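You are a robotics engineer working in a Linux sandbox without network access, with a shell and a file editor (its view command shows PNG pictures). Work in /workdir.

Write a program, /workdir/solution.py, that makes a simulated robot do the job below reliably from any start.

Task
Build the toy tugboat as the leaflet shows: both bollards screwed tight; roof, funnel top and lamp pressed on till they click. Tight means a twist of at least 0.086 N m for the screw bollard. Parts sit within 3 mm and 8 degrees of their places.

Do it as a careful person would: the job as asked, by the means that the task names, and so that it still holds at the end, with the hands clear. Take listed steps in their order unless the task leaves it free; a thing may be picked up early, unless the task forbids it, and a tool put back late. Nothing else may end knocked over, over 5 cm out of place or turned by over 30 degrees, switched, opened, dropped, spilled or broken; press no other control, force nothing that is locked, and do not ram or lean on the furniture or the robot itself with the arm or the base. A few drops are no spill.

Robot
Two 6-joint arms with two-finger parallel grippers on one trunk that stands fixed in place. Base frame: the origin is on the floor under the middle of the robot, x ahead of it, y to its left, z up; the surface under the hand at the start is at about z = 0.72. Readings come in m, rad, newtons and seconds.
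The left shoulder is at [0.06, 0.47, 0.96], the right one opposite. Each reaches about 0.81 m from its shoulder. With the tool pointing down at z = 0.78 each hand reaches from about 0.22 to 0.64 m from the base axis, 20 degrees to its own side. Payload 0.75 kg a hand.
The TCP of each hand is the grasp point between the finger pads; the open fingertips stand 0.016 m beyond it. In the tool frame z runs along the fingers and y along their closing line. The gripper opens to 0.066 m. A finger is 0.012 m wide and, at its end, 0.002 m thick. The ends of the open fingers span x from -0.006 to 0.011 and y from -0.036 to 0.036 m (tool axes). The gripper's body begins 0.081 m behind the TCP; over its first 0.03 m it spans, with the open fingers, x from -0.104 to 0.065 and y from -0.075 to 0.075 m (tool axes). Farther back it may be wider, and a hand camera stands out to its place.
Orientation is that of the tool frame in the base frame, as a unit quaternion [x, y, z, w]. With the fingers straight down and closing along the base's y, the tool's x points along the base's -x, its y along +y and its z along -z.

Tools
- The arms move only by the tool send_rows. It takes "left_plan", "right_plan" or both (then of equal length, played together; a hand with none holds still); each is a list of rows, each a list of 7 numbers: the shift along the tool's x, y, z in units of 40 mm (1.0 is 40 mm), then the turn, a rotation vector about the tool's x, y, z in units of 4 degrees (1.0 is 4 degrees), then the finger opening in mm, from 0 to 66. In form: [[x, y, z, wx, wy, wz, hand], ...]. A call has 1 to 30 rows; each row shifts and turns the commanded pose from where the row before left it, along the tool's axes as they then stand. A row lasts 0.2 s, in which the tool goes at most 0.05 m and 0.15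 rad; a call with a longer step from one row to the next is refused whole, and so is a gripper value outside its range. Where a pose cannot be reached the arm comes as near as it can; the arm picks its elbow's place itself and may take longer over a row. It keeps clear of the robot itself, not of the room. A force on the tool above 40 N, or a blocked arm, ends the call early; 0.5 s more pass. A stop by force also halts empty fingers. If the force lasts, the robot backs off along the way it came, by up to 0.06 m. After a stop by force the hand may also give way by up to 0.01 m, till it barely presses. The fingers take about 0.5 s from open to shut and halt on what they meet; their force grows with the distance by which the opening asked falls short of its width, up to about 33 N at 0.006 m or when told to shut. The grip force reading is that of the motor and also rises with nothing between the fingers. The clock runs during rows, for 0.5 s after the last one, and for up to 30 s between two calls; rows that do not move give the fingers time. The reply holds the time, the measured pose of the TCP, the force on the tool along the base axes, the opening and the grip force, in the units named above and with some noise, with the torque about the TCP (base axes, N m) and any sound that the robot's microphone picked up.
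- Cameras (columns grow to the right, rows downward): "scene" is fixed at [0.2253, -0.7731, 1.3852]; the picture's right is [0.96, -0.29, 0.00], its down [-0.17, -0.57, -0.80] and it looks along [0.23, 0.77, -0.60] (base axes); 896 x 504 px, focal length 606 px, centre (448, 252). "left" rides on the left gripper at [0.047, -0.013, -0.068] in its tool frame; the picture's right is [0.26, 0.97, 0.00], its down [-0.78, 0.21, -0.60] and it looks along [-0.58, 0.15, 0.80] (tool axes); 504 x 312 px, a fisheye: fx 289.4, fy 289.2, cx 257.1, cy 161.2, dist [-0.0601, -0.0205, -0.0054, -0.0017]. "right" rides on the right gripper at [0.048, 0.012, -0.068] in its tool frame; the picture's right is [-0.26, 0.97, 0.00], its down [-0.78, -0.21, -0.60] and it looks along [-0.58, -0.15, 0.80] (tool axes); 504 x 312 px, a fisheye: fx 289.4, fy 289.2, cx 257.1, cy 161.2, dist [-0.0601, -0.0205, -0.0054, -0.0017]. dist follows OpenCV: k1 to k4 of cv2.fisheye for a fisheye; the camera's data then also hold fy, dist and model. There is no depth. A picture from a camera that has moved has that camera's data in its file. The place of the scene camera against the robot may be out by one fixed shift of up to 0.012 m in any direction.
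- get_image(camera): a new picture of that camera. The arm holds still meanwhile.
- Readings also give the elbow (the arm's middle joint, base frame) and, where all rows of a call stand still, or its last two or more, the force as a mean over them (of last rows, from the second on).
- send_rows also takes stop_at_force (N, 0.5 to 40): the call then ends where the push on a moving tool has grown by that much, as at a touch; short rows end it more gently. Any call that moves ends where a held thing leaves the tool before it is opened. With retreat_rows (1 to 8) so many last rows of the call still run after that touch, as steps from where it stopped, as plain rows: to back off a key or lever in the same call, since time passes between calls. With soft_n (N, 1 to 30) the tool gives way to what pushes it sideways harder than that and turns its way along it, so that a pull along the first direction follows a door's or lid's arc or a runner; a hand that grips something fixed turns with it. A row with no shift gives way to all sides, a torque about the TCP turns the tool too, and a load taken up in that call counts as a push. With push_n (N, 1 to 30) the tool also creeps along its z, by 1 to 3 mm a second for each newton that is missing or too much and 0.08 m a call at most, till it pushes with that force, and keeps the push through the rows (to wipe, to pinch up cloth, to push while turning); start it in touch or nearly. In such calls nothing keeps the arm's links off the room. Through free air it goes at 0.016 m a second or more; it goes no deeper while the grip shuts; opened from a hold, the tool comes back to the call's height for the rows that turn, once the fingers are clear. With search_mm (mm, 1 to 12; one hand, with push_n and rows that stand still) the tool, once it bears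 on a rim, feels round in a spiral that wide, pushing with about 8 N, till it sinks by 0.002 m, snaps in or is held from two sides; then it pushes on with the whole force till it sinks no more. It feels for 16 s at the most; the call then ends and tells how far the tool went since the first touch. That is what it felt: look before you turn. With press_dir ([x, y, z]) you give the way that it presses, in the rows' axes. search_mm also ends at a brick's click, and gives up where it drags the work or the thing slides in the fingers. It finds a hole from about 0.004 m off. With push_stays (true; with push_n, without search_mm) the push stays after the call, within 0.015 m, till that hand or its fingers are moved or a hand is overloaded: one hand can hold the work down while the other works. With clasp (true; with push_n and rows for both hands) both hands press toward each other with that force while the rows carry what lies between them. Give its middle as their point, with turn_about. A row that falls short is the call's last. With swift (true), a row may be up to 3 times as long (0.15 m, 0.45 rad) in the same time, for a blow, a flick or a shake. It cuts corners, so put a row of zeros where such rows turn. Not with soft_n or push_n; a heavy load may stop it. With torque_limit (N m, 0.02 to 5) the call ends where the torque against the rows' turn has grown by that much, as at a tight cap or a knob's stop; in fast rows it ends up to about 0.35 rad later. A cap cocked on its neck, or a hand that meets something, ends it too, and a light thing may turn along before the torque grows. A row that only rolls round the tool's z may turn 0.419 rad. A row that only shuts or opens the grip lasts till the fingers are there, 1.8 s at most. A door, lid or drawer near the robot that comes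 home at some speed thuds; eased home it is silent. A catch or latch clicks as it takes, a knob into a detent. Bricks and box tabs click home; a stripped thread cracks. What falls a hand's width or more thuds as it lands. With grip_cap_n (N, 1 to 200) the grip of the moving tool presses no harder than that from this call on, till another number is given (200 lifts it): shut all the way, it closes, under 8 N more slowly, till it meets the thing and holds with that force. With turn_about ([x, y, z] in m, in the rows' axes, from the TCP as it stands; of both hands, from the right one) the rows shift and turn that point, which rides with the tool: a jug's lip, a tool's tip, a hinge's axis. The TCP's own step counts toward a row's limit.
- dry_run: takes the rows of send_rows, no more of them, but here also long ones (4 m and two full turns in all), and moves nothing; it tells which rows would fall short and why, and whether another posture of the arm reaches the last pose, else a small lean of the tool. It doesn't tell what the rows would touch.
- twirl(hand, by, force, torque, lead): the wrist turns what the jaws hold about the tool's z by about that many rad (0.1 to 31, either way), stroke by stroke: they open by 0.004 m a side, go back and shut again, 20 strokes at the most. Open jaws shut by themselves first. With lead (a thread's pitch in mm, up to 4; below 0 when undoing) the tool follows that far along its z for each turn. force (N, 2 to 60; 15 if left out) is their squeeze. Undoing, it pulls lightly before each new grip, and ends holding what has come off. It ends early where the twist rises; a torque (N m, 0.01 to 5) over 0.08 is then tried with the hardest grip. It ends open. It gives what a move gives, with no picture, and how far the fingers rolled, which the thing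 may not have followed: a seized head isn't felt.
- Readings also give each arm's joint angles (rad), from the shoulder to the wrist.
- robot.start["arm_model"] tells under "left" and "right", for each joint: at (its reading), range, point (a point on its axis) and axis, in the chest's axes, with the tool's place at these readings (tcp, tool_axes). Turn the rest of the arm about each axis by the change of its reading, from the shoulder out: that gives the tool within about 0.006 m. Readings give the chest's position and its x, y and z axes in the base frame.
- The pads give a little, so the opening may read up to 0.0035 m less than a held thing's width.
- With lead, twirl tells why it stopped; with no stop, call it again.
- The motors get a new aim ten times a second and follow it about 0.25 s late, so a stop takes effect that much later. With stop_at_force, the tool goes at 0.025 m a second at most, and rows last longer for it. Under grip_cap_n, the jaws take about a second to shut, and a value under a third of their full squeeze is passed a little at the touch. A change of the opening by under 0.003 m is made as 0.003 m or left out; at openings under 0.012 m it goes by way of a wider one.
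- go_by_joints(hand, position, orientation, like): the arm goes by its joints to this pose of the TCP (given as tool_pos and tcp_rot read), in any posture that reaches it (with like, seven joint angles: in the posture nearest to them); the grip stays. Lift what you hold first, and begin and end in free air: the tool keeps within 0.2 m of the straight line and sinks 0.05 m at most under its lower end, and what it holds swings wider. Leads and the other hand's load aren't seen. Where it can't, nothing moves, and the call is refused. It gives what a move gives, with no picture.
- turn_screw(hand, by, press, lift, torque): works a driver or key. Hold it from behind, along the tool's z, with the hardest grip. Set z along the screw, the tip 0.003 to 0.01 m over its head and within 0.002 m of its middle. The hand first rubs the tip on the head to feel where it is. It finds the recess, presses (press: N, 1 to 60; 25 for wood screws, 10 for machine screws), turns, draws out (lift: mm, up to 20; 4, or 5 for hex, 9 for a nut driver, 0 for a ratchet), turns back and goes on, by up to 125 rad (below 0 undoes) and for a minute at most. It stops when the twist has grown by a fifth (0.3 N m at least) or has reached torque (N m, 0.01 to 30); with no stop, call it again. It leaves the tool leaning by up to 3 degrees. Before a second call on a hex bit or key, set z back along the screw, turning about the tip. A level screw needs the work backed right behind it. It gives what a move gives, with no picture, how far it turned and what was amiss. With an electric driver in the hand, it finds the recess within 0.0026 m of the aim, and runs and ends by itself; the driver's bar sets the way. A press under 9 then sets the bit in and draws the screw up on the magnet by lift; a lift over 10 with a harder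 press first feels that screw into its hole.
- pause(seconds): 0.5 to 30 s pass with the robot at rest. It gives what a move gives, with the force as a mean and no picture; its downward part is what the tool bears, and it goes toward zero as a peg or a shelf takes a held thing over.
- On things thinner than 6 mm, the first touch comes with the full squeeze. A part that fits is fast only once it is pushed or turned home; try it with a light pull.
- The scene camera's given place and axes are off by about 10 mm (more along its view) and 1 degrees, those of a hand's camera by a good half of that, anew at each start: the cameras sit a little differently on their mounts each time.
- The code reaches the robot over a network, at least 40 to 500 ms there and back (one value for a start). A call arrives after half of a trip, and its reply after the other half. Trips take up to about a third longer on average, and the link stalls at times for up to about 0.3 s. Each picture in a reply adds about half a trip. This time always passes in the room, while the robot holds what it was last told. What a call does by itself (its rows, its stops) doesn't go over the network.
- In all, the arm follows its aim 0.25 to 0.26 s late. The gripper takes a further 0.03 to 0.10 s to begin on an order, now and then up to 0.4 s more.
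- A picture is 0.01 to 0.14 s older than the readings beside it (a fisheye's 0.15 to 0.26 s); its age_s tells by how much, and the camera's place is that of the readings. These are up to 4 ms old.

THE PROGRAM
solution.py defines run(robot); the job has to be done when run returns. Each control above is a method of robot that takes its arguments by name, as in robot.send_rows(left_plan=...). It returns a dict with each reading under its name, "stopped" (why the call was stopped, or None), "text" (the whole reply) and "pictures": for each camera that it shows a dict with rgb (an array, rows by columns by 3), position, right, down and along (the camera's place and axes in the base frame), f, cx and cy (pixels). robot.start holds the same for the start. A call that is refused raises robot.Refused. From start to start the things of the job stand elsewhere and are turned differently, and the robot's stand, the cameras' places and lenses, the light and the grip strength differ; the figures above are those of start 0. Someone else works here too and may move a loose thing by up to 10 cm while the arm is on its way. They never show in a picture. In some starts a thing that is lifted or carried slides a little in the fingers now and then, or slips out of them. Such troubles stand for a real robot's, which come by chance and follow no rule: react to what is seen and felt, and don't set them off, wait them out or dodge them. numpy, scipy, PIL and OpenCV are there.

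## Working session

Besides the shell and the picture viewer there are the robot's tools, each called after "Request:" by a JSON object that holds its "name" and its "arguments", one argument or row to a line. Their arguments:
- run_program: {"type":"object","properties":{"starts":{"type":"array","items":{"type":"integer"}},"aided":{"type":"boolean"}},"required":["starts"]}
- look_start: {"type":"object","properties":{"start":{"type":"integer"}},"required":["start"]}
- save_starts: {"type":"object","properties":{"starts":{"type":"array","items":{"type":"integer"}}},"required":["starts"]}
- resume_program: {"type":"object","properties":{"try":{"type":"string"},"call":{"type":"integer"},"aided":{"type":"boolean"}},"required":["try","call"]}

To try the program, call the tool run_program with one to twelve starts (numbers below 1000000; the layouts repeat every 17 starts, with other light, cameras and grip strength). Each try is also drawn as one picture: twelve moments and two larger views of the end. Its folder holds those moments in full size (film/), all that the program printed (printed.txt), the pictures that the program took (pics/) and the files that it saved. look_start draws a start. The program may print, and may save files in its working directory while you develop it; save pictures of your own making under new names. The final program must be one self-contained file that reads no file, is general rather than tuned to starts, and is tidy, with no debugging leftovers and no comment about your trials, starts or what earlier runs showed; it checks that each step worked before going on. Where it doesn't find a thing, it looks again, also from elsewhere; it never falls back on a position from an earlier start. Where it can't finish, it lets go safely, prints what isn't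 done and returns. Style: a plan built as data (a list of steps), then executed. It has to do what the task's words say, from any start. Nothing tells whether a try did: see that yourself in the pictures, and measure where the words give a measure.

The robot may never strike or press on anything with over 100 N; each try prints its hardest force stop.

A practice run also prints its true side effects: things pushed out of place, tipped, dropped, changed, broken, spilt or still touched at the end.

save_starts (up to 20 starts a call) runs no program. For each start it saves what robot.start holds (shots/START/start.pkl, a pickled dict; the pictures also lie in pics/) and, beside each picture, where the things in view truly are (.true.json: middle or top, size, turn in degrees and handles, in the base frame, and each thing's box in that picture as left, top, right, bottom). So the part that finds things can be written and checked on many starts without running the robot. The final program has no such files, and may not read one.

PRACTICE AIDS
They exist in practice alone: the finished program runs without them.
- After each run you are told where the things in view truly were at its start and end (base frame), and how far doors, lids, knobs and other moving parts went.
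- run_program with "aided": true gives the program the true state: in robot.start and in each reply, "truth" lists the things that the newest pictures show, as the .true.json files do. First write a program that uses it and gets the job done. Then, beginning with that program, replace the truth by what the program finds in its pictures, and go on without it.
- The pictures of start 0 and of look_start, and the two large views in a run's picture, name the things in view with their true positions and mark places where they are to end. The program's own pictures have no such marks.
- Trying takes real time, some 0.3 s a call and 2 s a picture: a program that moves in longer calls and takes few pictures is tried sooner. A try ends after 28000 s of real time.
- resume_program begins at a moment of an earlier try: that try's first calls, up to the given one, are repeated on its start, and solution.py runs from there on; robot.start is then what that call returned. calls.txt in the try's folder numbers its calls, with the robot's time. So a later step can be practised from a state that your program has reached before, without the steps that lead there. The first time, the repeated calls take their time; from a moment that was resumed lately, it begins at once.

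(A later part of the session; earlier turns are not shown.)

```bash
cd /workdir; cat src/space.py src/bench.py src/plan.py
```

```text
from arm import *
from parts import *
# ---------------------------------------------------------------- free space

PAD = np.array([3.6, 0.0, 12.9]) * MM
GAZE = unit([0.0, -0.33, 1.0])
MARGINS = ((0, 0.2), (1, 0.4), (2, 0.6), (4, 0.8), (7, 0.8), (12, 12.0))
AMPLE = len(MARGINS)
HAND_BOXES = (((-28, 28), (-79, 79), (-115, -78)), ((-110, -20), (-29, 29), (-140, -84)),
              ((20, 70), (-5, 31), (-112, -62)), ((-35, 35), (-35, 35), (-230, -115)))
KNUCKLE = ((-30, 29), (6, 30), (-81, -37))
FINGER_POINTS, KNUCKLE_POINTS = FINGERS[1].skin(3 * MM), Shape().box(*KNUCKLE, "finger").done().skin(9 * MM)
FINGER_POINTS = FINGER_POINTS[FINGER_POINTS[:, 2] > -0.04]
PALM_POINTS = np.concatenate([Shape().box(*box, "finger").done().skin(10 * MM) for box in HAND_BOXES])


def paired(points, opening):
    one = points + (0, opening / 2, 0)
    return np.concatenate([one, one * (1, -1, 1)])


def palm_points(arm, opening):
    return np.concatenate([PALM_POINTS * (1, arm.mirror, 1), paired(KNUCKLE_POINTS, opening)])


def hand_points(arm, opening):
    return np.concatenate([palm_points(arm, opening), paired(FINGER_POINTS, opening)])


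def height_map(parts, corner, cells, cell, floor):
    top = np.full(cells, floor, np.float32)
    faces = [carry(part.pose, part.shape.vertices)[part.shape.quads[part.shape.normals @ part.pose[2, :3] > 0.02]] for part in parts]
    for face in sorted((face for some in faces for face in some), key=lambda face: face[:, 2].max()):
        cv2.fillConvexPoly(top, np.round((face[:, :2] - corner)[:, ::-1] / cell * 16).astype(np.int32), float(face[:, 2].max()), shift=4)
    return top


class Ground:
    """Height maps of all that stands on the table, each with a wider margin than the one before."""

    def __init__(self, parts, back_wall=(1, 0), floor=TABLE_TOP, corner=(0.1, -0.6), size=(800, 1200)):
        self.corner, self.size = np.array(corner), np.array(size)
        top = height_map(parts, self.corner, size, MM, floor)
        beyond = corner[0] + np.arange(size[0]) * MM - back_wall[0]
        behind = np.abs(corner[1] + np.arange(size[1]) * MM - back_wall[1]) < 0.3
        top = np.maximum(top, floor + np.clip(1.75 * beyond, 0, 0.33)[:, None] * behind).astype(np.float32)
        maps, grown = [], 0
        for across, above in MARGINS:
            top = cv2.dilate(top, cv2.getStructuringElement(cv2.MORPH_ELLIPSE, (2 * (across - grown) + 1,) * 2))
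            maps.append(top + np.float32(above * MM))
            grown = across
        self.maps = np.stack(maps, -1).reshape(-1, AMPLE)

    def cells(self, points):
        cell = np.clip(((points[..., :2] - self.corner) / MM + 0.5).astype(int), 0, self.size - 1)
        return cell[..., 0] * self.size[1] + cell[..., 1]

    def room(self, poses, points):
        """For each pose, how many of the margins the points keep; 0 is a collision."""
        kept = np.zeros(len(poses), int)
        for start in range(0, len(poses), 100):
            some = poses[start:start + 100]
            placed = points @ some[:, :3, :3].transpose(0, 2, 1) + some[:, None, :3, 3]
            cells, kept[start:start + 100] = self.cells(placed), AMPLE
            pose, point = np.nonzero(self.maps[cells, -1] > placed[..., 2])
            np.minimum.at(kept, start + pose, (self.maps[cells[pose, point]] <= placed[pose, point, 2:]).sum(1))
        return kept

    def hides(self, target, eyes):
        """Whether something stands between a point and each of the eyes."""
        line = target + unit(eyes - target)[:, None] * np.arange(0.025, 0.12, 0.003)[:, None]
        return (self.maps[self.cells(line), 2] > line[..., 2]).any(1)


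def raised(arm, joints, height):
    """The joints that hold the tool at a height, drawn toward the shoulder as far as the reach demands."""
    pose = arm.pose_at(joints)
    lift, inward = max(height - pose[2, 3], 0), unit((arm.base[:3, 3] - pose[:3, 3]) * (1, 1, 0))
    for ease, back in ((ease, back) for ease in (1, 0.7, 0.4, 0) for back in np.arange(0, 0.6 * lift + MM, 0.005)):
        turn = rot_of(vector_of(tool_turn(heading(pose) + np.pi, 0) @ pose[:3, :3].T) * (1 - ease))
        high = frame(pose[:3, 3] + UP * lift + inward * back, turn @ pose[:3, :3])
        if arm.reaches(high) and np.abs(arm.joints_at(high) - joints).max() < 1.5:
            return arm.joints_at(high)
    return joints


def route(arm, ground, goal, points):
    """The lowest series of joint angles that takes the points, which ride with the tool, clear to the goal."""
    start, best = arm.joints, None
    ends = [arm.pose_at(start), arm.pose_at(goal)]
    tight = ground.room(np.array(ends), points)
    for lift in (None, 0.0, 0.025, 0.05, 0.08, 0.12, 0.17, 0.23):
        stops = [start, goal]
        if lift is not None:
            stops[1:1] = [raised(arm, joints, max(end[2, 3] for end in ends) + lift) for joints in stops]
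        poses = np.array([arm.pose_at(joints) for a, b in zip(stops, stops[1:])
                          for joints in np.linspace(a, b, int(np.abs(b - a).max() / 0.025) + 2)])
        due = np.full(len(poses), AMPLE)
        for end, room in zip(ends, tight):
            if room < AMPLE:
                due = np.minimum(due, room + np.linalg.norm(poses[:, :3, 3] - end[:3, 3], axis=1) // 0.012)
        short = np.maximum(due - ground.room(poses, points), 0).max()
        if best is None or short < best[0]:
            best = short, stops
        if short == 0:
            break
    if best[0] > 2:
        raise Setback(f"the {arm.side} arm has no free way")
    stops = best[1]
    return [stop for before, stop in zip(stops, stops[1:]) if np.abs(stop - before).max() > 1e-3]


def viewpoint(arm, ground, target, distance, taken=(), slant=0.45):
    """Joint angles from which the hand's camera sees a point well, and from another side than the eyes in `taken`."""
    ahead, poses = arm.bearing(target), []
    for yaw, tilt in ((ahead + yaw, tilt) for yaw in np.radians(range(-150, 151, 15)) for tilt in np.radians(range(-40, 41, 10))):
        turn = tool_turn(yaw, tilt)
        poses.append(frame(target - turn @ carry(arm.mount, GAZE * distance), turn))
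    poses = np.array(poses)
    poses = poses[arm.reaches(poses)]
    poses = poses[ground.room(poses - frame(UP * 0.015, np.zeros((3, 3))), hand_points(arm, WIDE_OPEN)) == AMPLE]
    if not len(poses):
        return None
    eyes, joints = (poses @ arm.mount)[:, :3, 3], arm.joints_at(poses)
    sights = unit(eyes - target)
    cost = 4 * (np.arccos(sights[:, 2]) - slant) ** 2 + 0.25 * np.abs(joints - arm.joints).max(1) + 3 * ground.hides(target, eyes)
    cost += 0.3 * np.maximum(0.6 - joints[:, [2, 4]], 0).sum(1) / 0.3 + 0.1 * np.abs(joints[:, 5])
    for eye in taken:
        cost += 1.5 * np.exp(-0.5 * (np.linalg.norm(sights - unit(eye - target), axis=1) / 0.35) ** 2)
    return joints[cost.argmin()]
from scene import *
# ---------------------------------------------------------------- what stands on the table

ROUGH = np.array([30 * MM, 30 * MM, 10 * MM, 0.04, 0.04, 0.3])
NEARBY = FLAT * (0.2, 0.2, 1, 1, 1, 0.3)
DRIFT = np.array([1.2 * MM] * 3 + [0.006] * 3)
OVERVIEWS = ((0.29, -5, 66), (0.33, 5, 30), (0.33, 5, 10), (0.38, 14, 66))
SURVEY = ((-0.1, 0.05), (0.07, 0.07), (0.04, 0.25), (-0.15, 0.25))
BOARD_IN_HULL = frame((-0.018, -0.06, 0))
UNKNOWN = Part(Kind("unknown", Shape().box((0, 800), (-600, 600), (0, 90), "table")), frame((0.1, 0, BOARD_TOP)))
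SURE = 0.7


def overlap(one, other):
    """Whether the middle of either part lies within the other."""
    inside = [carry(inverse(a.pose), b.middle) for a, b in ((one, other), (other, one))]
    return any(((point > part.shape.low - 2 * MM) & (point < part.shape.high + 2 * MM)).all()
               for point, part in zip(inside, (one, other)) if part.shape.radius < 0.1)


def suspects(layers, shots, known, kind, rest, count):
    """Places where a part of this kind may lie in this way, each with its merit."""
    on_end = abs(kind.rests[rest][2, 2]) > 0.9
    turns = (0, np.pi) if kind.repeats == 1 or not on_end else (0, QUARTER) if kind.repeats == 2 else (0,)
    for score, pose in layers.guesses(kind, rest, count):
        for turn in turns if score > 0.1 else ():
            part = Part(kind, spun(pose, turn, carry(pose, kind.shape.middle)))
            near, company = nearest(shots, part.middle, 5), around(known, part)
            yield fit(near, company, [part], NEARBY, (8, 5, 3, 2))[0] + 0.5 * agreement(near, company, part), part


class Bench:
    """All that is known of the things on the table, and the moves that serve to look at them."""

    def __init__(self, link):
        self.arms, self.parts, self.missing = link.arms, [], list(KIT)
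        self.hull = self.board = None
        self.shots = []

    @property
    def boat(self):
        return [part for part in self.parts if part.fitted]

    def ground(self, *without, wary=False, coming=()):
        """The free space; a wary one also keeps above anything that has not been found."""
        wall = self.hull.pose[:2, 3] + (0.14, 0.05) if self.hull else (0.6, 0)
        return Ground([part for part in self.parts if part not in without] + [UNKNOWN] * wary + list(coming), wall)

    def travel(self, arm, joints, ground, load=np.zeros((0, 3))):
        """Take an arm, with the points of its load, to some joint angles; the other one makes way first."""
        other = self.arms[arm is self.arms[0]]
        if np.abs(other.joints - other.rest).max() > 0.1:
            self.go(other, other.rest, self.ground(wary=bool(self.missing)), load[:0])
        self.go(arm, joints, ground, load)

    def go(self, arm, joints, ground, load):
        if not arm.in_step:
            arm.get_in_step()
        arm.trim = np.eye(4)
        stops = [arm.joints] + route(arm, ground, joints, np.concatenate([hand_points(arm, arm.opening), load]))
        if len(stops) > 1 and not arm.follow(np.concatenate([arm.path_to(a, b) for a, b in zip(stops, stops[1:])])):
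            raise Setback(f"the {arm.side} arm was stopped on its way")

    def look(self, arm, *doubtful, spread=DRIFT):
        """Take a picture, and correct the arm's reading by the parts in it that are not in doubt."""
        shot = Shot(arm, arm.photograph())
        known = [part for part in self.parts if part not in doubtful]
        shot.quality = register(shot, self.parts, known, spread, (8, 4, 2))
        arm.trim = shot.camera @ inverse(arm.mount) @ inverse(arm.pose) @ arm.trim
        return shot

    def visit(self, arm, target, distances):
        """Bring the camera before a spot from several sides in turn."""
        ground, eyes = self.ground(wary=True), []
        for distance in distances:
            joints = viewpoint(arm, ground, target, distance, eyes)
            if joints is not None:
                self.travel(arm, joints, ground)
                eyes.append((arm.pose @ arm.mount)[:3, 3])
                yield

    def overview(self, arm, aside=0.0):
        shots = []
        for x, tilt, opening in OVERVIEWS:
            pose = frame((x, (aside - 0.03) * arm.mirror, 1.04), tool_turn(0, np.radians(tilt)))
            if not shots or np.abs(arm.joints_at(pose) - arm.joints).max() > 0.05:
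                self.travel(arm, arm.joints_at(pose), self.ground(wary=True))
            arm.set_grip(opening * MM)
            shots.append(Shot(arm, arm.photograph()))
        return shots

    def find_big(self, kind, shots, layers):
        """Find the hull or the deck in pictures that do not yet agree with each other."""
        pose, trials = layers.guesses(kind, 0, 1)[0][1], []
        for turn in (0, np.pi):
            parts = [Part(kind, spun(pose, turn, pose[:3, 3])) for _ in shots]
            scores = [np.prod(fit([shot], [part], [part], ROUGH, (20, 14, 10, 6, 3, 2))) for shot, part in zip(shots, parts)]
            trials.append((sum(scores), parts[np.argmax(scores)].pose))
        pose = max(trials, key=lambda trial: trial[0])[1]
        return Part(kind, frame((*pose[:2, 3], BOARD_TOP), rot_z(heading(pose))))

    def get_bearings(self, arm):
        """Calibrate an arm on the hull and the deck, from another place if they do not show well."""
        for aside in (0.0, -0.08, 0.06):
            arm.base, arm.zero = arm.shoulder.copy(), np.zeros(6)
            shots, parts = self.overview(arm, aside), self.parts
            if find_mount(arm, shots) < 0.5:
                continue
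            if not parts:
                layers = Layers(shots, [], (0.1, -0.4), (0.75, 0.4), 4 * MM, BOARD_TOP)
                parts = [self.find_big(kind, shots, layers) for kind in (HULL, DECK_PLATE)]
            for shot in shots:
                align(shot, parts)
            if np.median(calibrate(shots, parts, [] if self.parts else parts, (20, 14, 10, 7, 5, 3))) > 0.45:
                self.parts, self.hull, self.hull.fitted = parts, parts[0], True
                return shots
        raise Setback("the hull and the deck do not show")

    def survey(self):
        """Look the whole table over with both hands, calibrating them on the way, and find the parts."""
        self.parts, self.missing, self.hull, everything = [], list(KIT), None, []
        for arm in self.arms:
            shots = self.get_bearings(arm)
            for count, (ahead, aside) in enumerate(SURVEY):
                for _ in self.visit(arm, self.hull.pose[:3, 3] + (ahead, 0.015 - aside * arm.mirror, 0.01), (0.28, 0.22)):
                    shots.append(Shot(arm, arm.photograph()))
                    if count < 2:
                        align(shots[-1], self.parts)
                        calibrate(shots, self.parts, [], (10, 5))
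            everything += shots
        calibrate(everything, self.parts, self.parts, (8, 5, 3))
        self.board = Part(BOARD, self.hull.pose @ BOARD_IN_HULL)
        self.parts.append(self.board)
        middle = self.hull.pose[:2, 3]
        self.search(everything, middle - (0.3, 0.42), middle + (0.2, 0.45))
        return calibrate(everything, self.parts, self.parts, (5, 3, 2))

    def search(self, shots, low, high):
        """Find missing parts in pictures of a patch of the table: first lying as they mostly do, then in any way."""
        for usual in (True, False):
            if not self.missing:
                break
            layers = Layers(shots, self.parts, low, high, 2 * MM)
            found = [suspect for kind in dict.fromkeys(self.missing) for rest in range(len(kind.rests))
                     if not usual or rest == (kind is LAMP)
                     for suspect in suspects(layers, shots, self.parts, kind, rest, self.missing.count(kind) + 2)]
            for merit, part in sorted(found, key=lambda suspect: -suspect[0]):
                if merit > SURE and part.kind in self.missing and not any(overlap(part, other) for other in self.parts):
                    part.merit = merit
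                    self.missing.remove(part.kind)
                    self.parts.append(part)

    def seek(self, spots, reach=0.13):
        """Look for the missing parts round each of some spots in turn, till none is missing."""
        for spot in spots:
            if not self.missing:
                break
            arm, shots = self.arms[int(spot[1] > 0)], []
            for _ in self.visit(arm, spot, (0.26, 0.22, 0.2)):
                shots.append(self.look(arm))
            self.search(shots, spot[:2] - reach, spot[:2] + reach)

    def lose(self, part):
        self.parts.remove(part)
        self.missing.append(part.kind)
from bench import *
# ---------------------------------------------------------------- choosing grips

TILTS = np.radians([*range(-130, -60, 10), *range(-60, 61, 5), *range(70, 131, 10)])
FINGER_TOLL = np.array([np.inf, 14, 6, 2, 0.7, 0.2, 0])
PALM_TOLL = np.array([np.inf, np.inf, 30, 10, 4, 1, 0])
RELAY_TOLL, SWING_STEP = 7.0, 0.1
PICK_GAP, RELEASE_GAP, PICK_RISE = 4 * MM, 2 * MM, 30 * MM


def strain(arm, tools):
    """The toll for holding the tool in some poses; it grows near the ends of the joints' travel."""
    joints = arm.joints_at(tools)
    near = np.stack([(0.75 - joints[..., 2]) / 0.39, (0.7 - joints[..., 4]) / 0.44, (joints[..., 4] - 1.7) / 0.4,
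                     (np.abs(joints[..., 3]) - 1.3) / 1.1, (np.abs(joints[..., 5]) - 2.2) / 0.75], -1)
    toll = 4 * (np.maximum(near, 0) ** 2).sum(-1) + 3 * (1 + tools[..., 2, 2]) + 0.05 * joints[..., 5] ** 2
    return np.where(((joints > JOINT_LOW) & (joints < JOINT_HIGH)).all(-1), toll, np.inf)


class Grips:
    """Ways to hold a part: poses of the tool in the part's frame, each with a width and a toll."""

    def __init__(self, kind, given=None):
        given = given or [(frame(pinch.point, tool_turn(yaw, tilt)) @ frame(-PAD), pinch.width, pinch.toll)
                          for pinch in kind.pinches for yaw in pinch.headings for tilt in TILTS]
        self.kind, self.twins = kind, np.array(kind.twins)
        self.tools, self.widths, self.tolls = map(np.array, zip(*given))

    def possible(self, pose):
        """The pairs of a twin and a grip in which the hand comes from above and keeps clear of the part itself."""
        part = Part(self.kind, frame(rot=pose[:3, :3]))
        tools = part.pose @ self.twins[:, None] @ self.tools
        twin, grip = np.nonzero((tools[..., 2, 2] < -0.2) & (np.abs(tools[..., 2, 1]) < 0.12))
        alone, toll = Ground([part], floor=-1, corner=(-0.17, -0.17), size=(340, 340)), self.tolls[grip].astype(float)
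        for width in np.unique(self.widths[grip]):
            some, opening = self.widths[grip] == width, width + 2 * PICK_GAP
            poses = tools[twin[some], grip[some]]
            palm = np.concatenate([PALM_POINTS, PALM_POINTS * (1, -1, 1), paired(KNUCKLE_POINTS, opening)])
            toll[some] += PALM_TOLL[alone.room(poses, palm)] + np.where(alone.room(poses, paired(FINGER_POINTS, opening)), 0, np.inf)
        keep = np.isfinite(toll)
        return twin[keep], grip[keep], toll[keep]


class Station:
    """A part's pose, with the least toll and the best twin for each arm and grip there."""

    def __init__(self, arms, grips, pose, rise, gap, possible=None):
        self.arms, self.grips, self.pose, self.gap = arms, grips, pose, gap
        self.twin, self.grip, toll = possible or grips.possible(pose)
        self.tools = pose @ grips.twins[self.twin] @ grips.tools[self.grip]
        high = self.tools + frame(UP * rise) - np.eye(4)
        self.tolls = np.array([toll + (strain(arm, self.tools) + strain(arm, high)) / 2 for arm in arms])

    def among(self, ground):
        """Add the toll for coming near other things."""
        for arm, tolls in zip(self.arms, self.tolls):
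            for width in np.unique(self.grips.widths):
                some, opening = np.isfinite(tolls) & (self.grips.widths[self.grip] == width), width + 2 * self.gap
                tolls[some] += FINGER_TOLL[ground.room(self.tools[some], paired(FINGER_POINTS, opening))]
                some &= np.isfinite(tolls)
                tolls[some] += PALM_TOLL[ground.room(self.tools[some], palm_points(arm, opening))]
        return self

    @property
    def least(self):
        least = np.full((len(self.arms), len(self.grips.tools)), np.inf)
        for row, tolls in zip(least, self.tolls):
            np.minimum.at(row, self.grip, tolls)
        return least

    def best_twin(self, arm, grip):
        return self.grips.twins[self.twin[np.where(self.grip == grip, self.tolls[arm], np.inf).argmin()]]


class Move:
    """One carry of a part: by which arm, in which grip, and to which spot on the board if not to its seat."""

    def __init__(self, part, start, end, relay=None, extra=0.0):
        tolls = start.least + end.least
        arm, grip = np.unravel_index(tolls.argmin(), tolls.shape)
        self.part, self.relay, self.toll = part, relay, tolls.min() + extra
        if np.isfinite(self.toll):
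            self.arm, self.width = start.arms[arm], start.grips.widths[grip]
            self.tool = start.best_twin(arm, grip) @ start.grips.tools[grip]


def free_spots(bench, ground, kind, rest):
    """Poses in which a part, lying as in `rest`, can be put down on the board with room around it."""
    on_end = abs(rest[2, 2]) > 0.9
    yaws = np.radians(np.arange(0, 360 / kind.repeats if on_end else 360, 30))
    rest = frame(rot=rest[:3, :3])
    rest = shifted(rest, -UP * carry(rest, kind.shape.vertices)[:, 2].min())
    places = [frame((x, y, 0), rot_z(yaw)) for x in np.arange(-0.28, 0.281, 0.035) for y in np.arange(-0.15, 0.151, 0.03) for yaw in yaws]
    places = np.array(places) @ rest
    corners = np.array(list(np.ndindex(2, 2, 2))) * (kind.shape.high - kind.shape.low) + kind.shape.low
    placed = corners @ places[:, :3, :3].transpose(0, 2, 1) + places[:, None, :3, 3]
    poses = bench.board.pose @ places[(np.abs(placed[..., :2]) < BOARD.shape.high[:2] - 8 * MM).all((1, 2))]
    return poses[ground.room(poses + frame(UP * 0.014) - np.eye(4), kind.shape.skin(7 * MM)) == AMPLE]


def best_spot(bench, ground, grips, arms, rests, toll_of, limit=np.inf):
    """The spot on the board for which `toll_of` its station is least."""
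    stations = []
    for rest in rests:
        possible = grips.possible(rest)
        stations += [Station(arms, grips, pose, PICK_RISE, PICK_GAP, possible) for pose in free_spots(bench, ground, grips.kind, rest)]
    bounds, best = [toll_of(station) for station in stations], (limit, None)
    for index in np.argsort(bounds)[:60]:
        if bounds[index] < best[0] - 0.5:
            best = min(best, (toll_of(stations[index].among(ground)), stations[index]), key=lambda pair: pair[0])
    return best[1]


def plan_move(bench, part, seat, rise, coming=()):
    """The best next move of a part toward its seat: straight there, or to a spot where it can be gripped anew.

    With parts that are `coming` before it, the move is one that keeps it within reach, if there is need of that."""
    grips, ground, arms = Grips(part.kind), bench.ground(part), bench.arms
    later = bench.ground(part, coming=coming) if coming else ground
    start = Station(arms, grips, part.pose, PICK_RISE, PICK_GAP).among(ground)
    first = start.least
    if coming and Station(arms, grips, part.pose, PICK_RISE, PICK_GAP).among(later).least.min() < first.min() + 4:
        return None
    end = Station(arms, grips, seat, rise, RELEASE_GAP).among(later)
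    move, last = None if coming else Move(part, start, end), end.least
    limit = np.inf if coming else move.toll - RELAY_TOLL
    if limit > first.min() + last.min() + 1:
        rests = [part.pose, np.eye(4)] if lean(part.pose) > 0.3 else [part.pose]
        for onward in (lambda least: (least + last).min(), lambda least: 50 + least.min(1).sum()):
            spot = best_spot(bench, later, grips, arms, rests, lambda spot: (spot.least + first).min() + onward(spot.least), limit)
            if spot is not None:
                return Move(part, start, spot, spot.pose, RELAY_TOLL + onward(spot.least))
    return move


def plan_swing(arms, ground, centre, opening):
    """The longest clockwise swing of a hand round an upright line: the arm, and its poses at steps of SWING_STEP."""
    swings = []
    for arm, tilt in ((arm, tilt) for arm in arms for tilt in np.radians(range(-20, 56, 5))):
        yaws = arm.bearing(centre) + np.arange(np.pi, -np.pi, -SWING_STEP)
        poses = np.array([frame(centre, tool_turn(yaw, tilt)) @ frame(-PAD) for yaw in yaws])
        tolls = np.maximum(strain(arm, poses), strain(arm, poses + frame(UP * PICK_RISE) - np.eye(4)))
        good = np.flatnonzero(tolls < 5)
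        good = good[(ground.room(poses[good], paired(FINGER_POINTS, opening)) > 3) & (ground.room(poses[good], palm_points(arm, opening)) > 4)]
        for run in np.split(good, np.flatnonzero(np.diff(good) > 1) + 1):
            spare = max(len(run) - int(np.pi / SWING_STEP), 0) // 2
            run = run[spare:len(run) - spare]
            if len(run) > 3:
                swings.append((len(run) * np.cos(tilt) - tolls[run].mean(), arm, poses[run]))
    if not swings:
        raise Setback("no hand can swing round the bollard")
    return max(swings, key=lambda swing: swing[0])[1:]
```

```bash
cd /workdir; cat src/parts.py src/vis.py
```

```text
from geo import *
# ---------------------------------------------------------------- the kit (millimetres; x points to the bow)

BOARD_TOP, TABLE_TOP = 0.728, 0.7205
QUARTER = np.pi / 2
ROUND = 24


def spot(x=0.0, y=0.0, z=0.0, rot=None):
    return frame((x, y, z), rot)


def mirrored(half):
    return np.array([(x, -y) for x, y in half] + list(half[::-1]))


def oblong(length, width):
    return mirrored([(-length, width), (length, width)])


def polygon(radius, sides=20):
    angles = (np.arange(sides) + 0.5) * 2 * np.pi / sides
    return radius * np.column_stack([np.cos(angles), np.sin(angles)])


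def level(outline, z):
    return np.column_stack([outline, np.full(len(outline), z)])


def inset(outline, by):
    inward = unit(np.roll(outline, -1, 0) - outline)[:, ::-1] * (-1, 1)
    before = np.roll(inward, 1, 0)
    return outline + by * (inward + before) / (1 + (inward * before).sum(1))[:, None]


def wall(quarter, out, along=0.0, z=0.0):
    """A frame on an upright wall that faces so many quarter turns from the bow."""
    return frame(rot=rot_z(quarter * QUARTER)) @ spot(out, along, z, np.array([[0, 0, 1.0], [1, 0, 0], [0, 1, 0]]))


STUDS, HOLES, POCKETS = (-109.5, 104.0), (-109.0, 105.0), (-45.6, 19.3)
RIM, FLOOR, DECK, CABIN, HOUSE, ROOF, RING = 43.4, 18.2, 5.9, 35.3, 30.1, 10.6, 13.6
POST, CUP, PEG, FORK = -26.1, (71.1, 29.0), (-75.8, 35.2), (-165.6, 0.0, 35.6)


def hull_shape():
    rim = mirrored([(-135.3, 48.1), (-117.0, 57.3), (26.8, 57.3), (63.1, 52.9), (93.2, 43.1), (118.2, 26.5), (133.5, 7.4)])
    shape = Shape().loft([level(rim * (0.894, 0.786), 0), level(rim, RIM), level(inset(rim, 4.2), RIM),
                          level(inset(rim, 7.1), FLOOR)], "red")
    for x in STUDS:
        shape.turned([(6.9, FLOOR), (6.9, 43.8)], "red", spot(x))
        shape.turned([(4.0, 43.8), (4.0, 62.0), (3.0, 63.9)], "white", spot(x))
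    for x in POCKETS:
        walls = ((17.7, FLOOR), (17.7, 22.6), (14.8, 22.6), (14.8, FLOOR))
        shape.loft([level(oblong(half, half) + (x, 0), z) for half, z in walls], "red", (False, False))
    for y in ((-31.4, -23.7), (23.7, 31.4)):
        shape.box((-177.4, -130.3), y, (22.0, 32.1), "red")
        shape.box((-177.4, -169.9), y, (32.1, 42.3), "red").box((-161.3, -153.8), y, (32.1, 42.3), "red")
    return shape


def deck_shape():
    rim = mirrored([(-135.1, 48.2), (-119.2, 57.7), (27.9, 57.7), (64.8, 53.1), (95.1, 43.0), (120.0, 26.0), (135.1, 7.0)])
    shape = Shape().prism(rim, 0, DECK, "tan").box((-45.0, 45.3), (-23.1, 23.1), (DECK, 18.5), "tan")
    for x in HOLES:
        shape.patch(polygon(4.56), spot(x, 0, DECK), "hole")
    for side in (-1, 1):
        shape.turned([(6.87, DECK), (6.87, 17.0)], "tan", spot(PEG[0], side * PEG[1]))
        shape.tube(10.46, 13.45, DECK, 12.3, "tan", spot(CUP[0], side * CUP[1]))
    return shape


def cabin_shape():
    shape = Shape().loft([level(oblong(49.85, 27.85), z) for z in (0, 14.4, CABIN)], ["blue", "white"])
    shape.box((10.8, 43.1), (-19.1, 19.1), (CABIN, 42.5), "white")
    shape.turned([(5.75, CABIN), (5.75, 77.6), (4.5, 77.6), (4.5, 85.3), (3.0, 86.8)], "white", spot(POST))
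    for quarter in (1, 3):
        for along in (-33.9, -11.3, 11.3, 33.9):
            shape.patch(polygon(5.87), wall(quarter, 27.85, along, 24.85), "glass")
    return shape


def house_shape():
    shape = Shape().box((-21, 21), (-23.9, 23.9), (0, HOUSE), "yellow").box((-18.4, 18.4), (-21.35, 21.35), (HOUSE, 35.4), "yellow")
    for quarter in range(4):
        out, middle, half = (23.9, 9.25, 7.57) if quarter % 2 else (21.0, 10.6, 8.65)
        for along in (-middle, middle):
            shape.patch(oblong(half, 6.05), wall(quarter, out, along, 21.9), "glass")
    return shape


def life_ring_shape():
    corners = ((12.8, 3.2), (12.8, 8.3), (11.2, 8.3), (11.2, 3.2))
    profile = [(r + 3.2 * np.sin(a), z - 3.2 * np.cos(a))
               for k, (r, z) in enumerate(corners) for a in (k + np.array([0, 0.5, 1])) * QUARTER]
    return Shape().turned(profile + profile[:1], "orange", caps=(False, False), smooth=True)


def lamp_shape():
    dome = [(7.27, 8.7)] + [(7.27 * np.cos(a), 13.1 + 7.3 * np.sin(a)) for a in np.linspace(0, 1.4, 6)]
    return Shape().turned([(7.1, 0), (7.1, 8.7)], "orange").turned(dome, "amber", smooth=True)


def wheel_shape():
    shape, axle = Shape(), spot(rot=rot_x(QUARTER))
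    for low in (-22.6, 19.4):
        shape.prism(polygon(25.0, 8), low, low + 3.2, "yellow", axle)
    for low in (-32.8, 22.6):
        shape.turned([(3.5, low), (3.5, low + 10.2)], "white", axle)
    for k in range(4):
        shape.box((-24.5, 24.5), (-19.4, 19.4), (-1, 1), "yellow", spot(rot=rot_y((k + 0.5) * np.pi / 4)))
    return shape


def finger_shape(side):
    """A finger in the tool's frame, with the hand shut."""
    rings = []
    for z, front in ((-81, 19.2), (-59, 19.1), (-57, 23.6), (-54, 25.8), (-51, 27.0), (-48, 27.1), (-45, 26.4),
                     (-42, 24.2), (-38, 19.3), (15.88, 8.55)):
        back = 15.8 - z
        low, inner, outer = -1.36 - 0.358 * min(back, 68), 0.1 * min(back, 73) - 0.05, 1.81 + 0.442 * back if z > -40 else 27.07
        near, far = sorted((side * inner, side * outer))
        rings.append(np.array([(low, near, z), (front, near, z), (front, far, z), (low, far, z)]))
    return Shape().loft(rings, "finger").done()


FINGERS = {side: finger_shape(side) for side in (-1, 1)}


class Pinch:
    """Where a part may be held: the point between the pads, the headings of the closing line, and the width there."""

    def __init__(self, point, width, headings=(0,), toll=0.0):
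        self.point, self.width, self.headings, self.toll = np.array(point) * MM, width * MM, np.radians(headings), toll


class Kind:
    """A sort of part: its shape, how often it repeats in a turn, its pinches and the ways it can lie."""

    def __init__(self, name, shape, repeats=1, pinches=(), tumbles=(), flips=False):
        self.name, self.shape, self.repeats, self.pinches = name, shape.done(), repeats, pinches
        self.twins = [frame(rot=rot_z(k * 2 * np.pi / repeats)) for k in range(repeats)]
        if flips:
            self.twins += [twin @ frame(UP * self.shape.high[2], rot_x(np.pi)) for twin in self.twins]
        self.rests = [frame(-UP * (self.shape.vertices @ turn[2]).min(), turn) for turn in (np.eye(3), *tumbles)]


class Part:
    def __init__(self, kind, pose):
        self.kind, self.shape, self.pose, self.fitted = kind, kind.shape, pose, False

    @property
    def middle(self):
        return carry(self.pose, self.shape.middle)


ON_SIDE, ON_EDGE, OVER = rot_y(QUARTER), rot_x(QUARTER), rot_y(np.pi)
ANY_WAY = range(0, 360, 15)

BOARD = Kind("board", Shape().box((-349.2, 349.2), (-179.1, 179.1), (-7.6, 0), "teal"), 2)
HULL = Kind("hull", hull_shape())
DECK_PLATE = Kind("deck", deck_shape(), 1, [Pinch((x, 0, 13), 46.2, (0, 180), toll) for x, toll in ((-6, 0), (-28, 3), (16, 3), (30, 6))])
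WEIGHT = Kind("ballast weight", Shape().box((-13.85, 13.85), (-13.85, 13.85), (0, 19.3), "steel"), 4,
              [Pinch((0, 0, 13.5), 27.7)], [ON_SIDE], True)
BOLLARD = Kind("bollard", Shape().turned([(8.5, 0), (8.5, 7.45), (12.57, 7.45), (12.57, 17.8), (8.6, 19), (2, 20)], "black"),
               ROUND, [Pinch((0, 0, 12.8), 25.1)], [ON_SIDE, OVER])
BARREL = Kind("barrel", Shape().turned([(9.7, z) for z in (0, 7.3, 9.9, 17.6, 20.2, 27.5)],
                                       ["brown", "hoop", "brown", "hoop", "brown"]),
              ROUND, [Pinch((0, 0, 17), 19.4)], [ON_SIDE], True)
LIFE_RING = Kind("life ring", life_ring_shape(), ROUND, [Pinch((0, 0, 7.5), 32.0)], [], True)
CABIN_BOX = Kind("cabin", cabin_shape(), 1, [Pinch((0, 0, 24), 55.7, (0, 180)), Pinch((POST, 0, 56), 11.5, ANY_WAY, 3.0)], [ON_EDGE])
RED_RING, WHITE_RING = (Kind(f"{paint} funnel ring", Shape().tube(6.5, 14.8, 0, RING, paint), ROUND,
                             [Pinch((0, 0, 8.5), 29.6)], [ON_SIDE], True) for paint in ("red", "white"))
FUNNEL_TOP = Kind("funnel top", Shape().turned([(15.77, 0), (15.77, 16.6), (12.5, 16.6), (12.5, 12.4)], "black"),
                  ROUND, [Pinch((0, 0, 9), 31.5)], [ON_SIDE, OVER])
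WHEELHOUSE = Kind("wheelhouse", house_shape(), 2, [Pinch((0, 0, 21), 47.8), Pinch((0, 0, 21), 42.0, (90,))], [ON_SIDE, ON_EDGE, OVER])
ROOF_PLATE = Kind("roof", Shape().box((-22.8, 22.8), (-25.75, 25.75), (0, ROOF), "blue").tube(7.3, 10.6, ROOF, 22.3, "blue"), 2,
                  [Pinch((0, 0, 7.5), 51.5), Pinch((0, 0, 7.5), 45.6, (90,)), Pinch((0, 0, 17.5), 21.2, ANY_WAY[:12], 3.0)], [OVER])
MAST = Kind("mast", Shape().turned([(7, 0), (7, 26), (3.64, 26), (3.64, 57.2), (2.24, 57.2), (2.24, 65.2), (1, 66.7)], "white"),
            ROUND, [Pinch((0, 0, 19.5), 14.0)], [ON_SIDE])
PENNANT = Kind("pennant", Shape().tube(4.15, 7, 0, 17.6, "green").prism([(6.5, 0.3), (31.7, 9), (6.5, 17.5)], -1, 1, "green",
                                                                      spot(rot=ON_EDGE)),
               1, [Pinch((0, 0, 9.5), 14.0, (0, 180)), Pinch((0, 0, 9.5), 14.0, (-30, -15, 15, 30, 150, 165, 195, 210), 1.0)],
               [rot_y(0.19) @ ON_EDGE], True)
LAMP = Kind("lamp", lamp_shape(), ROUND, [Pinch((0, 0, 9.5), 14.4)], [ON_SIDE])
WHEEL = Kind("paddle wheel", wheel_shape(), 2, [Pinch((0, 0, 15), 45.2)])

KIT = [CABIN_BOX, WHEEL, WHEELHOUSE, ROOF_PLATE, WEIGHT, WEIGHT, FUNNEL_TOP, RED_RING, RED_RING, WHITE_RING, LIFE_RING,
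       LIFE_RING, BARREL, BARREL, BOLLARD, BOLLARD, MAST, PENNANT, LAMP]
from geo import *
# ---------------------------------------------------------------- pictures

class Picture:
    """One picture of a hand camera with its fisheye lens."""

    def __init__(self, data):
        self.soft = cv2.GaussianBlur(data["rgb"].astype(np.float32), (0, 0), 0.6)
        self.size = np.array(self.soft.shape[1::-1])
        self.odds = None
        self.focal = np.array([data["f"], data["fy"]])
        self.centre = np.array([data["cx"], data["cy"]])
        self.dist = np.array(data["dist"])
        self.given = frame(data["position"], Rotation.from_matrix(
            np.column_stack([data["right"], data["down"], data["along"]])).as_matrix())
        self.angles = np.linspace(0, 1.35, 600)
        self.bent = self._bend(self.angles)

    def _bend(self, angle):
        k, square = self.dist, angle * angle
        return angle * (1 + square * (k[0] + square * (k[1] + square * (k[2] + square * k[3]))))

    def project(self, points):
        """Pixels of points given in the camera's frame."""
        off_axis = np.maximum(np.hypot(points[..., 0], points[..., 1]), 1e-9)
        angle = np.arctan2(off_axis, points[..., 2])
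        bent = np.where(angle < 1.3, self._bend(np.minimum(angle, 1.3)), angle)
        return self.centre + self.focal * points[..., :2] * (bent / off_axis)[..., None]

    def rays(self, pixels):
        flat = (np.asarray(pixels, float) - self.centre) / self.focal
        bent = np.maximum(np.linalg.norm(flat, axis=-1), 1e-9)
        angle = np.interp(bent, self.bent, self.angles)
        return np.concatenate([flat * (np.sin(angle) / bent)[..., None], np.cos(angle)[..., None]], -1)

    def holds(self, pixels, margin=2.0):
        framed = ((pixels >= margin) & (pixels <= self.size - 1 - margin)).all(-1)
        return framed & (np.linalg.norm((pixels - self.centre) / self.focal, axis=-1) < 0.93)

    def colours(self, pixels):
        pixels = np.asarray(pixels, np.float32)
        flat = pixels.reshape(-1, 2)
        padded = np.zeros((-(-len(flat) // 256) * 256 + 256, 2), np.float32)
        padded[:len(flat)] = flat
        found = cv2.remap(self.soft, padded.reshape(-1, 256, 2), None, cv2.INTER_CUBIC, borderMode=cv2.BORDER_REPLICATE)
        return found.reshape(-1, 3)[:len(flat)].reshape(pixels.shape[:-1] + (3,))

    def board_colour(self):
        """The colour in which the board shows, or None if too little of it does."""
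        pixels = self.soft[::3, ::3].reshape(-1, 3)
        tint = np.log(pixels[:, ::2] + 8) - np.log(pixels[:, 1:2] + 8)
        board = (tint[:, 0] < -0.14) & (np.abs(tint[:, 1]) < 0.16) & (pixels[:, 1] > 50)
        if board.mean() < 0.02:
            return None
        board = (np.abs(tint - np.median(tint[board], 0)).max(1) < 0.07) & (pixels[:, 1] > 50)
        return np.median(pixels[board], 0)

    def sort_hues(self, board):
        """Work out for every other pixel how likely each paint is."""
        logs = np.log(cv2.resize(self.soft, None, fx=0.5, fy=0.5, interpolation=cv2.INTER_AREA) * (PAINTS["teal"] / board) + 8)
        features = np.stack([logs.mean(2), logs[..., 0] - logs[..., 1], logs[..., 2] - logs[..., 1]], -1)[:, :, None]
        table = np.array(list(HUES.values()), np.float32)
        distance = (((features.astype(np.float32) - table[:, 0::2]) / table[:, 1::2]) ** 2).sum(3)
        odds = (1 + distance / 8) ** -5.5 / table[:, 1::2].prod(1) ** 0.5
        self.odds = (255 * odds / (odds.sum(2, keepdims=True) + 0.02)).astype(np.uint8)

    def hues(self, pixels):
        cell = np.clip((pixels + 0.5) / 2, 0, self.size // 2 - 1).astype(int)
        return self.odds[cell[..., 1], cell[..., 0]]


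def render(camera, bodies, rays):
    """Depth, body index, shaded colour and hue that a camera would see along its rays; bodies are (shape, pose)."""
    depth, owner, hue = np.full(len(rays), np.inf), np.full(len(rays), -1), np.full(len(rays), -1)
    colour = np.tile(np.array(PAINTS["table"], np.float32), (len(rays), 1))
    for index, (shape, pose) in enumerate(bodies):
        local = inverse(pose) @ camera
        reach, face = shape.cast(local[:3, 3], rays @ local[:3, :3].T)
        nearer = np.flatnonzero(reach < depth)
        upward = shape.normals[face[nearer]] @ pose[2, :3]
        mirrors = (shape.paints[face[nearer]] == HUE_OF["steel"]) & (upward < 0.5)
        depth[nearer], owner[nearer], hue[nearer] = reach[nearer], index, np.where(mirrors, -1, shape.paints[face[nearer]])
        colour[nearer] = shape.colours[face[nearer]] * np.where(mirrors, 0.36, 0.72 + 0.28 * upward)[:, None]
    return depth, owner, colour, hue


class Edges:
    """Points on the visible edges of one body in one picture, and where the picture shows them."""

    def __init__(self, **fields):
        self.__dict__.update(fields)

    def only(self, keep):
        return Edges(**{k: v[keep] if isinstance(v, np.ndarray) else v for k, v in self.__dict__.items()})


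def expected_edges(picture, camera, bodies, wanted, spacing=4.0, guard=None):
    """For each wanted body, its edges that should show, with the colour step expected across them."""
    found = []
    for index in wanted:
        shape, pose = bodies[index]
        local = inverse(camera) @ pose
        edge, fraction = shape.outline(inverse(local)[:3, 3], spacing / picture.focal[0])
        points, tangents = shape.on_edges(edge, fraction)
        seen = carry(local, points)
        pixels = picture.project(seen)
        along = unit(picture.project(carry(local, points + tangents * 1e-4)) - pixels)
        edges = Edges(body=index, edge=edge, fraction=fraction, points=points, pixels=pixels,
                      normals=along[:, ::-1] * (1, -1), depth=np.linalg.norm(seen, axis=1))
        keep = picture.holds(pixels, 3.0) & (seen[:, 2] > 0)
        if guard is not None:
            cell = np.clip(np.round(pixels).astype(int), 0, picture.size - 1)
            keep &= ~guard[cell[:, 1], cell[:, 0]]
        found.append(edges.only(keep))
    if not found:
        return []
    probes = np.concatenate([e.pixels[:, None] + e.normals[:, None] * np.array([-1.3, -0.25, 0.25, 1.3])[:, None]
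                             for e in found])
    depth, owner, colour, _ = render(camera, bodies, picture.rays(probes.reshape(-1, 2)))
    depth, owner, colour = depth.reshape(-1, 4), owner.reshape(-1, 4), colour.reshape(-1, 4, 3)
    start = 0
    for k, edges in enumerate(found):
        part = slice(start, start + len(edges.depth))
        start = part.stop
        beyond, mine = depth[part] - edges.depth[:, None], owner[part] == edges.body
        slack = 0.0008 + 0.012 * edges.depth[:, None]
        touching = (mine & (np.abs(beyond) < 2 * slack))[:, 1:3].any(1)
        open_view = (beyond[:, 1:3].max(1) > -0.5 * slack[:, 0]) & ((beyond > -slack) | mine).all(1)
        gap = np.clip(np.minimum(beyond[:, 2], 1) - np.minimum(beyond[:, 1], 1), -0.008, 0.008) / 0.008
        gap = np.where(np.abs(gap) > 0.3, gap, 0)[:, None]
        before, after = colour[part, 0] * (1 + 0.2 * np.minimum(gap, 0)), colour[part, 3] * (1 - 0.2 * np.maximum(gap, 0))
        edges.step, edges.border = after - before, mine[:, 0] != mine[:, 3]
        plain = (np.abs(colour[part, 0] - colour[part, 1]).max(1) < 25) & (np.abs(colour[part, 2] - colour[part, 3]).max(1) < 25)
        edges.plain = plain
        found[k] = edges.only(touching & open_view & (np.linalg.norm(edges.step, axis=1) > 14))
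    return found


def match_edges(picture, edges, reach):
    """Search across each expected edge for the colour step that suits it best."""
    steps = np.arange(-reach - 1.0, reach + 1.01, 0.5)
    lines = edges.pixels[:, None] + edges.normals[:, None] * steps[:, None]
    side = edges.normals[:, None, ::-1] * (1, -1)
    profile = (picture.colours(lines - side) + picture.colours(lines) + picture.colours(lines + side)) / 3
    slope = profile[:, 2:] - profile[:, :-2]
    steps = steps[1:-1]
    way = unit(edges.step)[:, None]
    rise = (slope * way).sum(2)
    stray = np.linalg.norm(slope - rise[..., None] * way, axis=2)
    peak = np.zeros_like(rise, bool)
    peak[:, 1:-1] = (rise[:, 1:-1] >= rise[:, :-2]) & (rise[:, 1:-1] > rise[:, 2:])
    due = np.linalg.norm(edges.step, axis=1)[:, None] * 0.3
    merit = np.minimum(rise - 0.5 * stray, due + 0.2 * rise) * np.exp(-0.5 * (steps / (0.8 * reach)) ** 2)
    merit = np.where(peak & picture.holds(lines[:, 1:-1], 1.0), merit, -1)
    best = np.clip(merit.argmax(1), 1, len(steps) - 2)
    row = np.arange(len(best))
    low, top, high = rise[row, best - 1], rise[row, best], rise[row, best + 1]
    offset = steps[best] + 0.25 * np.clip((low - high) / np.minimum(low - 2 * top + high, -1e-6), -1, 1)
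    edges.offset = offset
    edges.target = edges.pixels + edges.normals * offset[:, None]
    edges.weight = np.where((merit[row, best] > 0) & (top > np.maximum(2.0, 0.2 * due[:, 0])), top ** 2 / (top ** 2 + 64), 0)
    edges.weight *= np.where(edges.plain, 1, 0.4)
    return edges


def edge_terms(picture, local, edges, scale):
    """Residuals in pixels, their derivatives by a small motion of the body in its own frame, and robust weights."""
    seen = carry(local, edges.points)
    pixels = picture.project(seen)
    miss = ((pixels - edges.target) * edges.normals).sum(1)
    slope = np.stack([((picture.project(seen + 1e-6 * axis) - pixels) * edges.normals).sum(1) / 1e-6
                      for axis in local[:3, :3].T], 1)
    weight = edges.weight / (1 + (miss / scale) ** 2) ** 2
    return miss, np.hstack([slope, cross(edges.points, slope)]), weight
```

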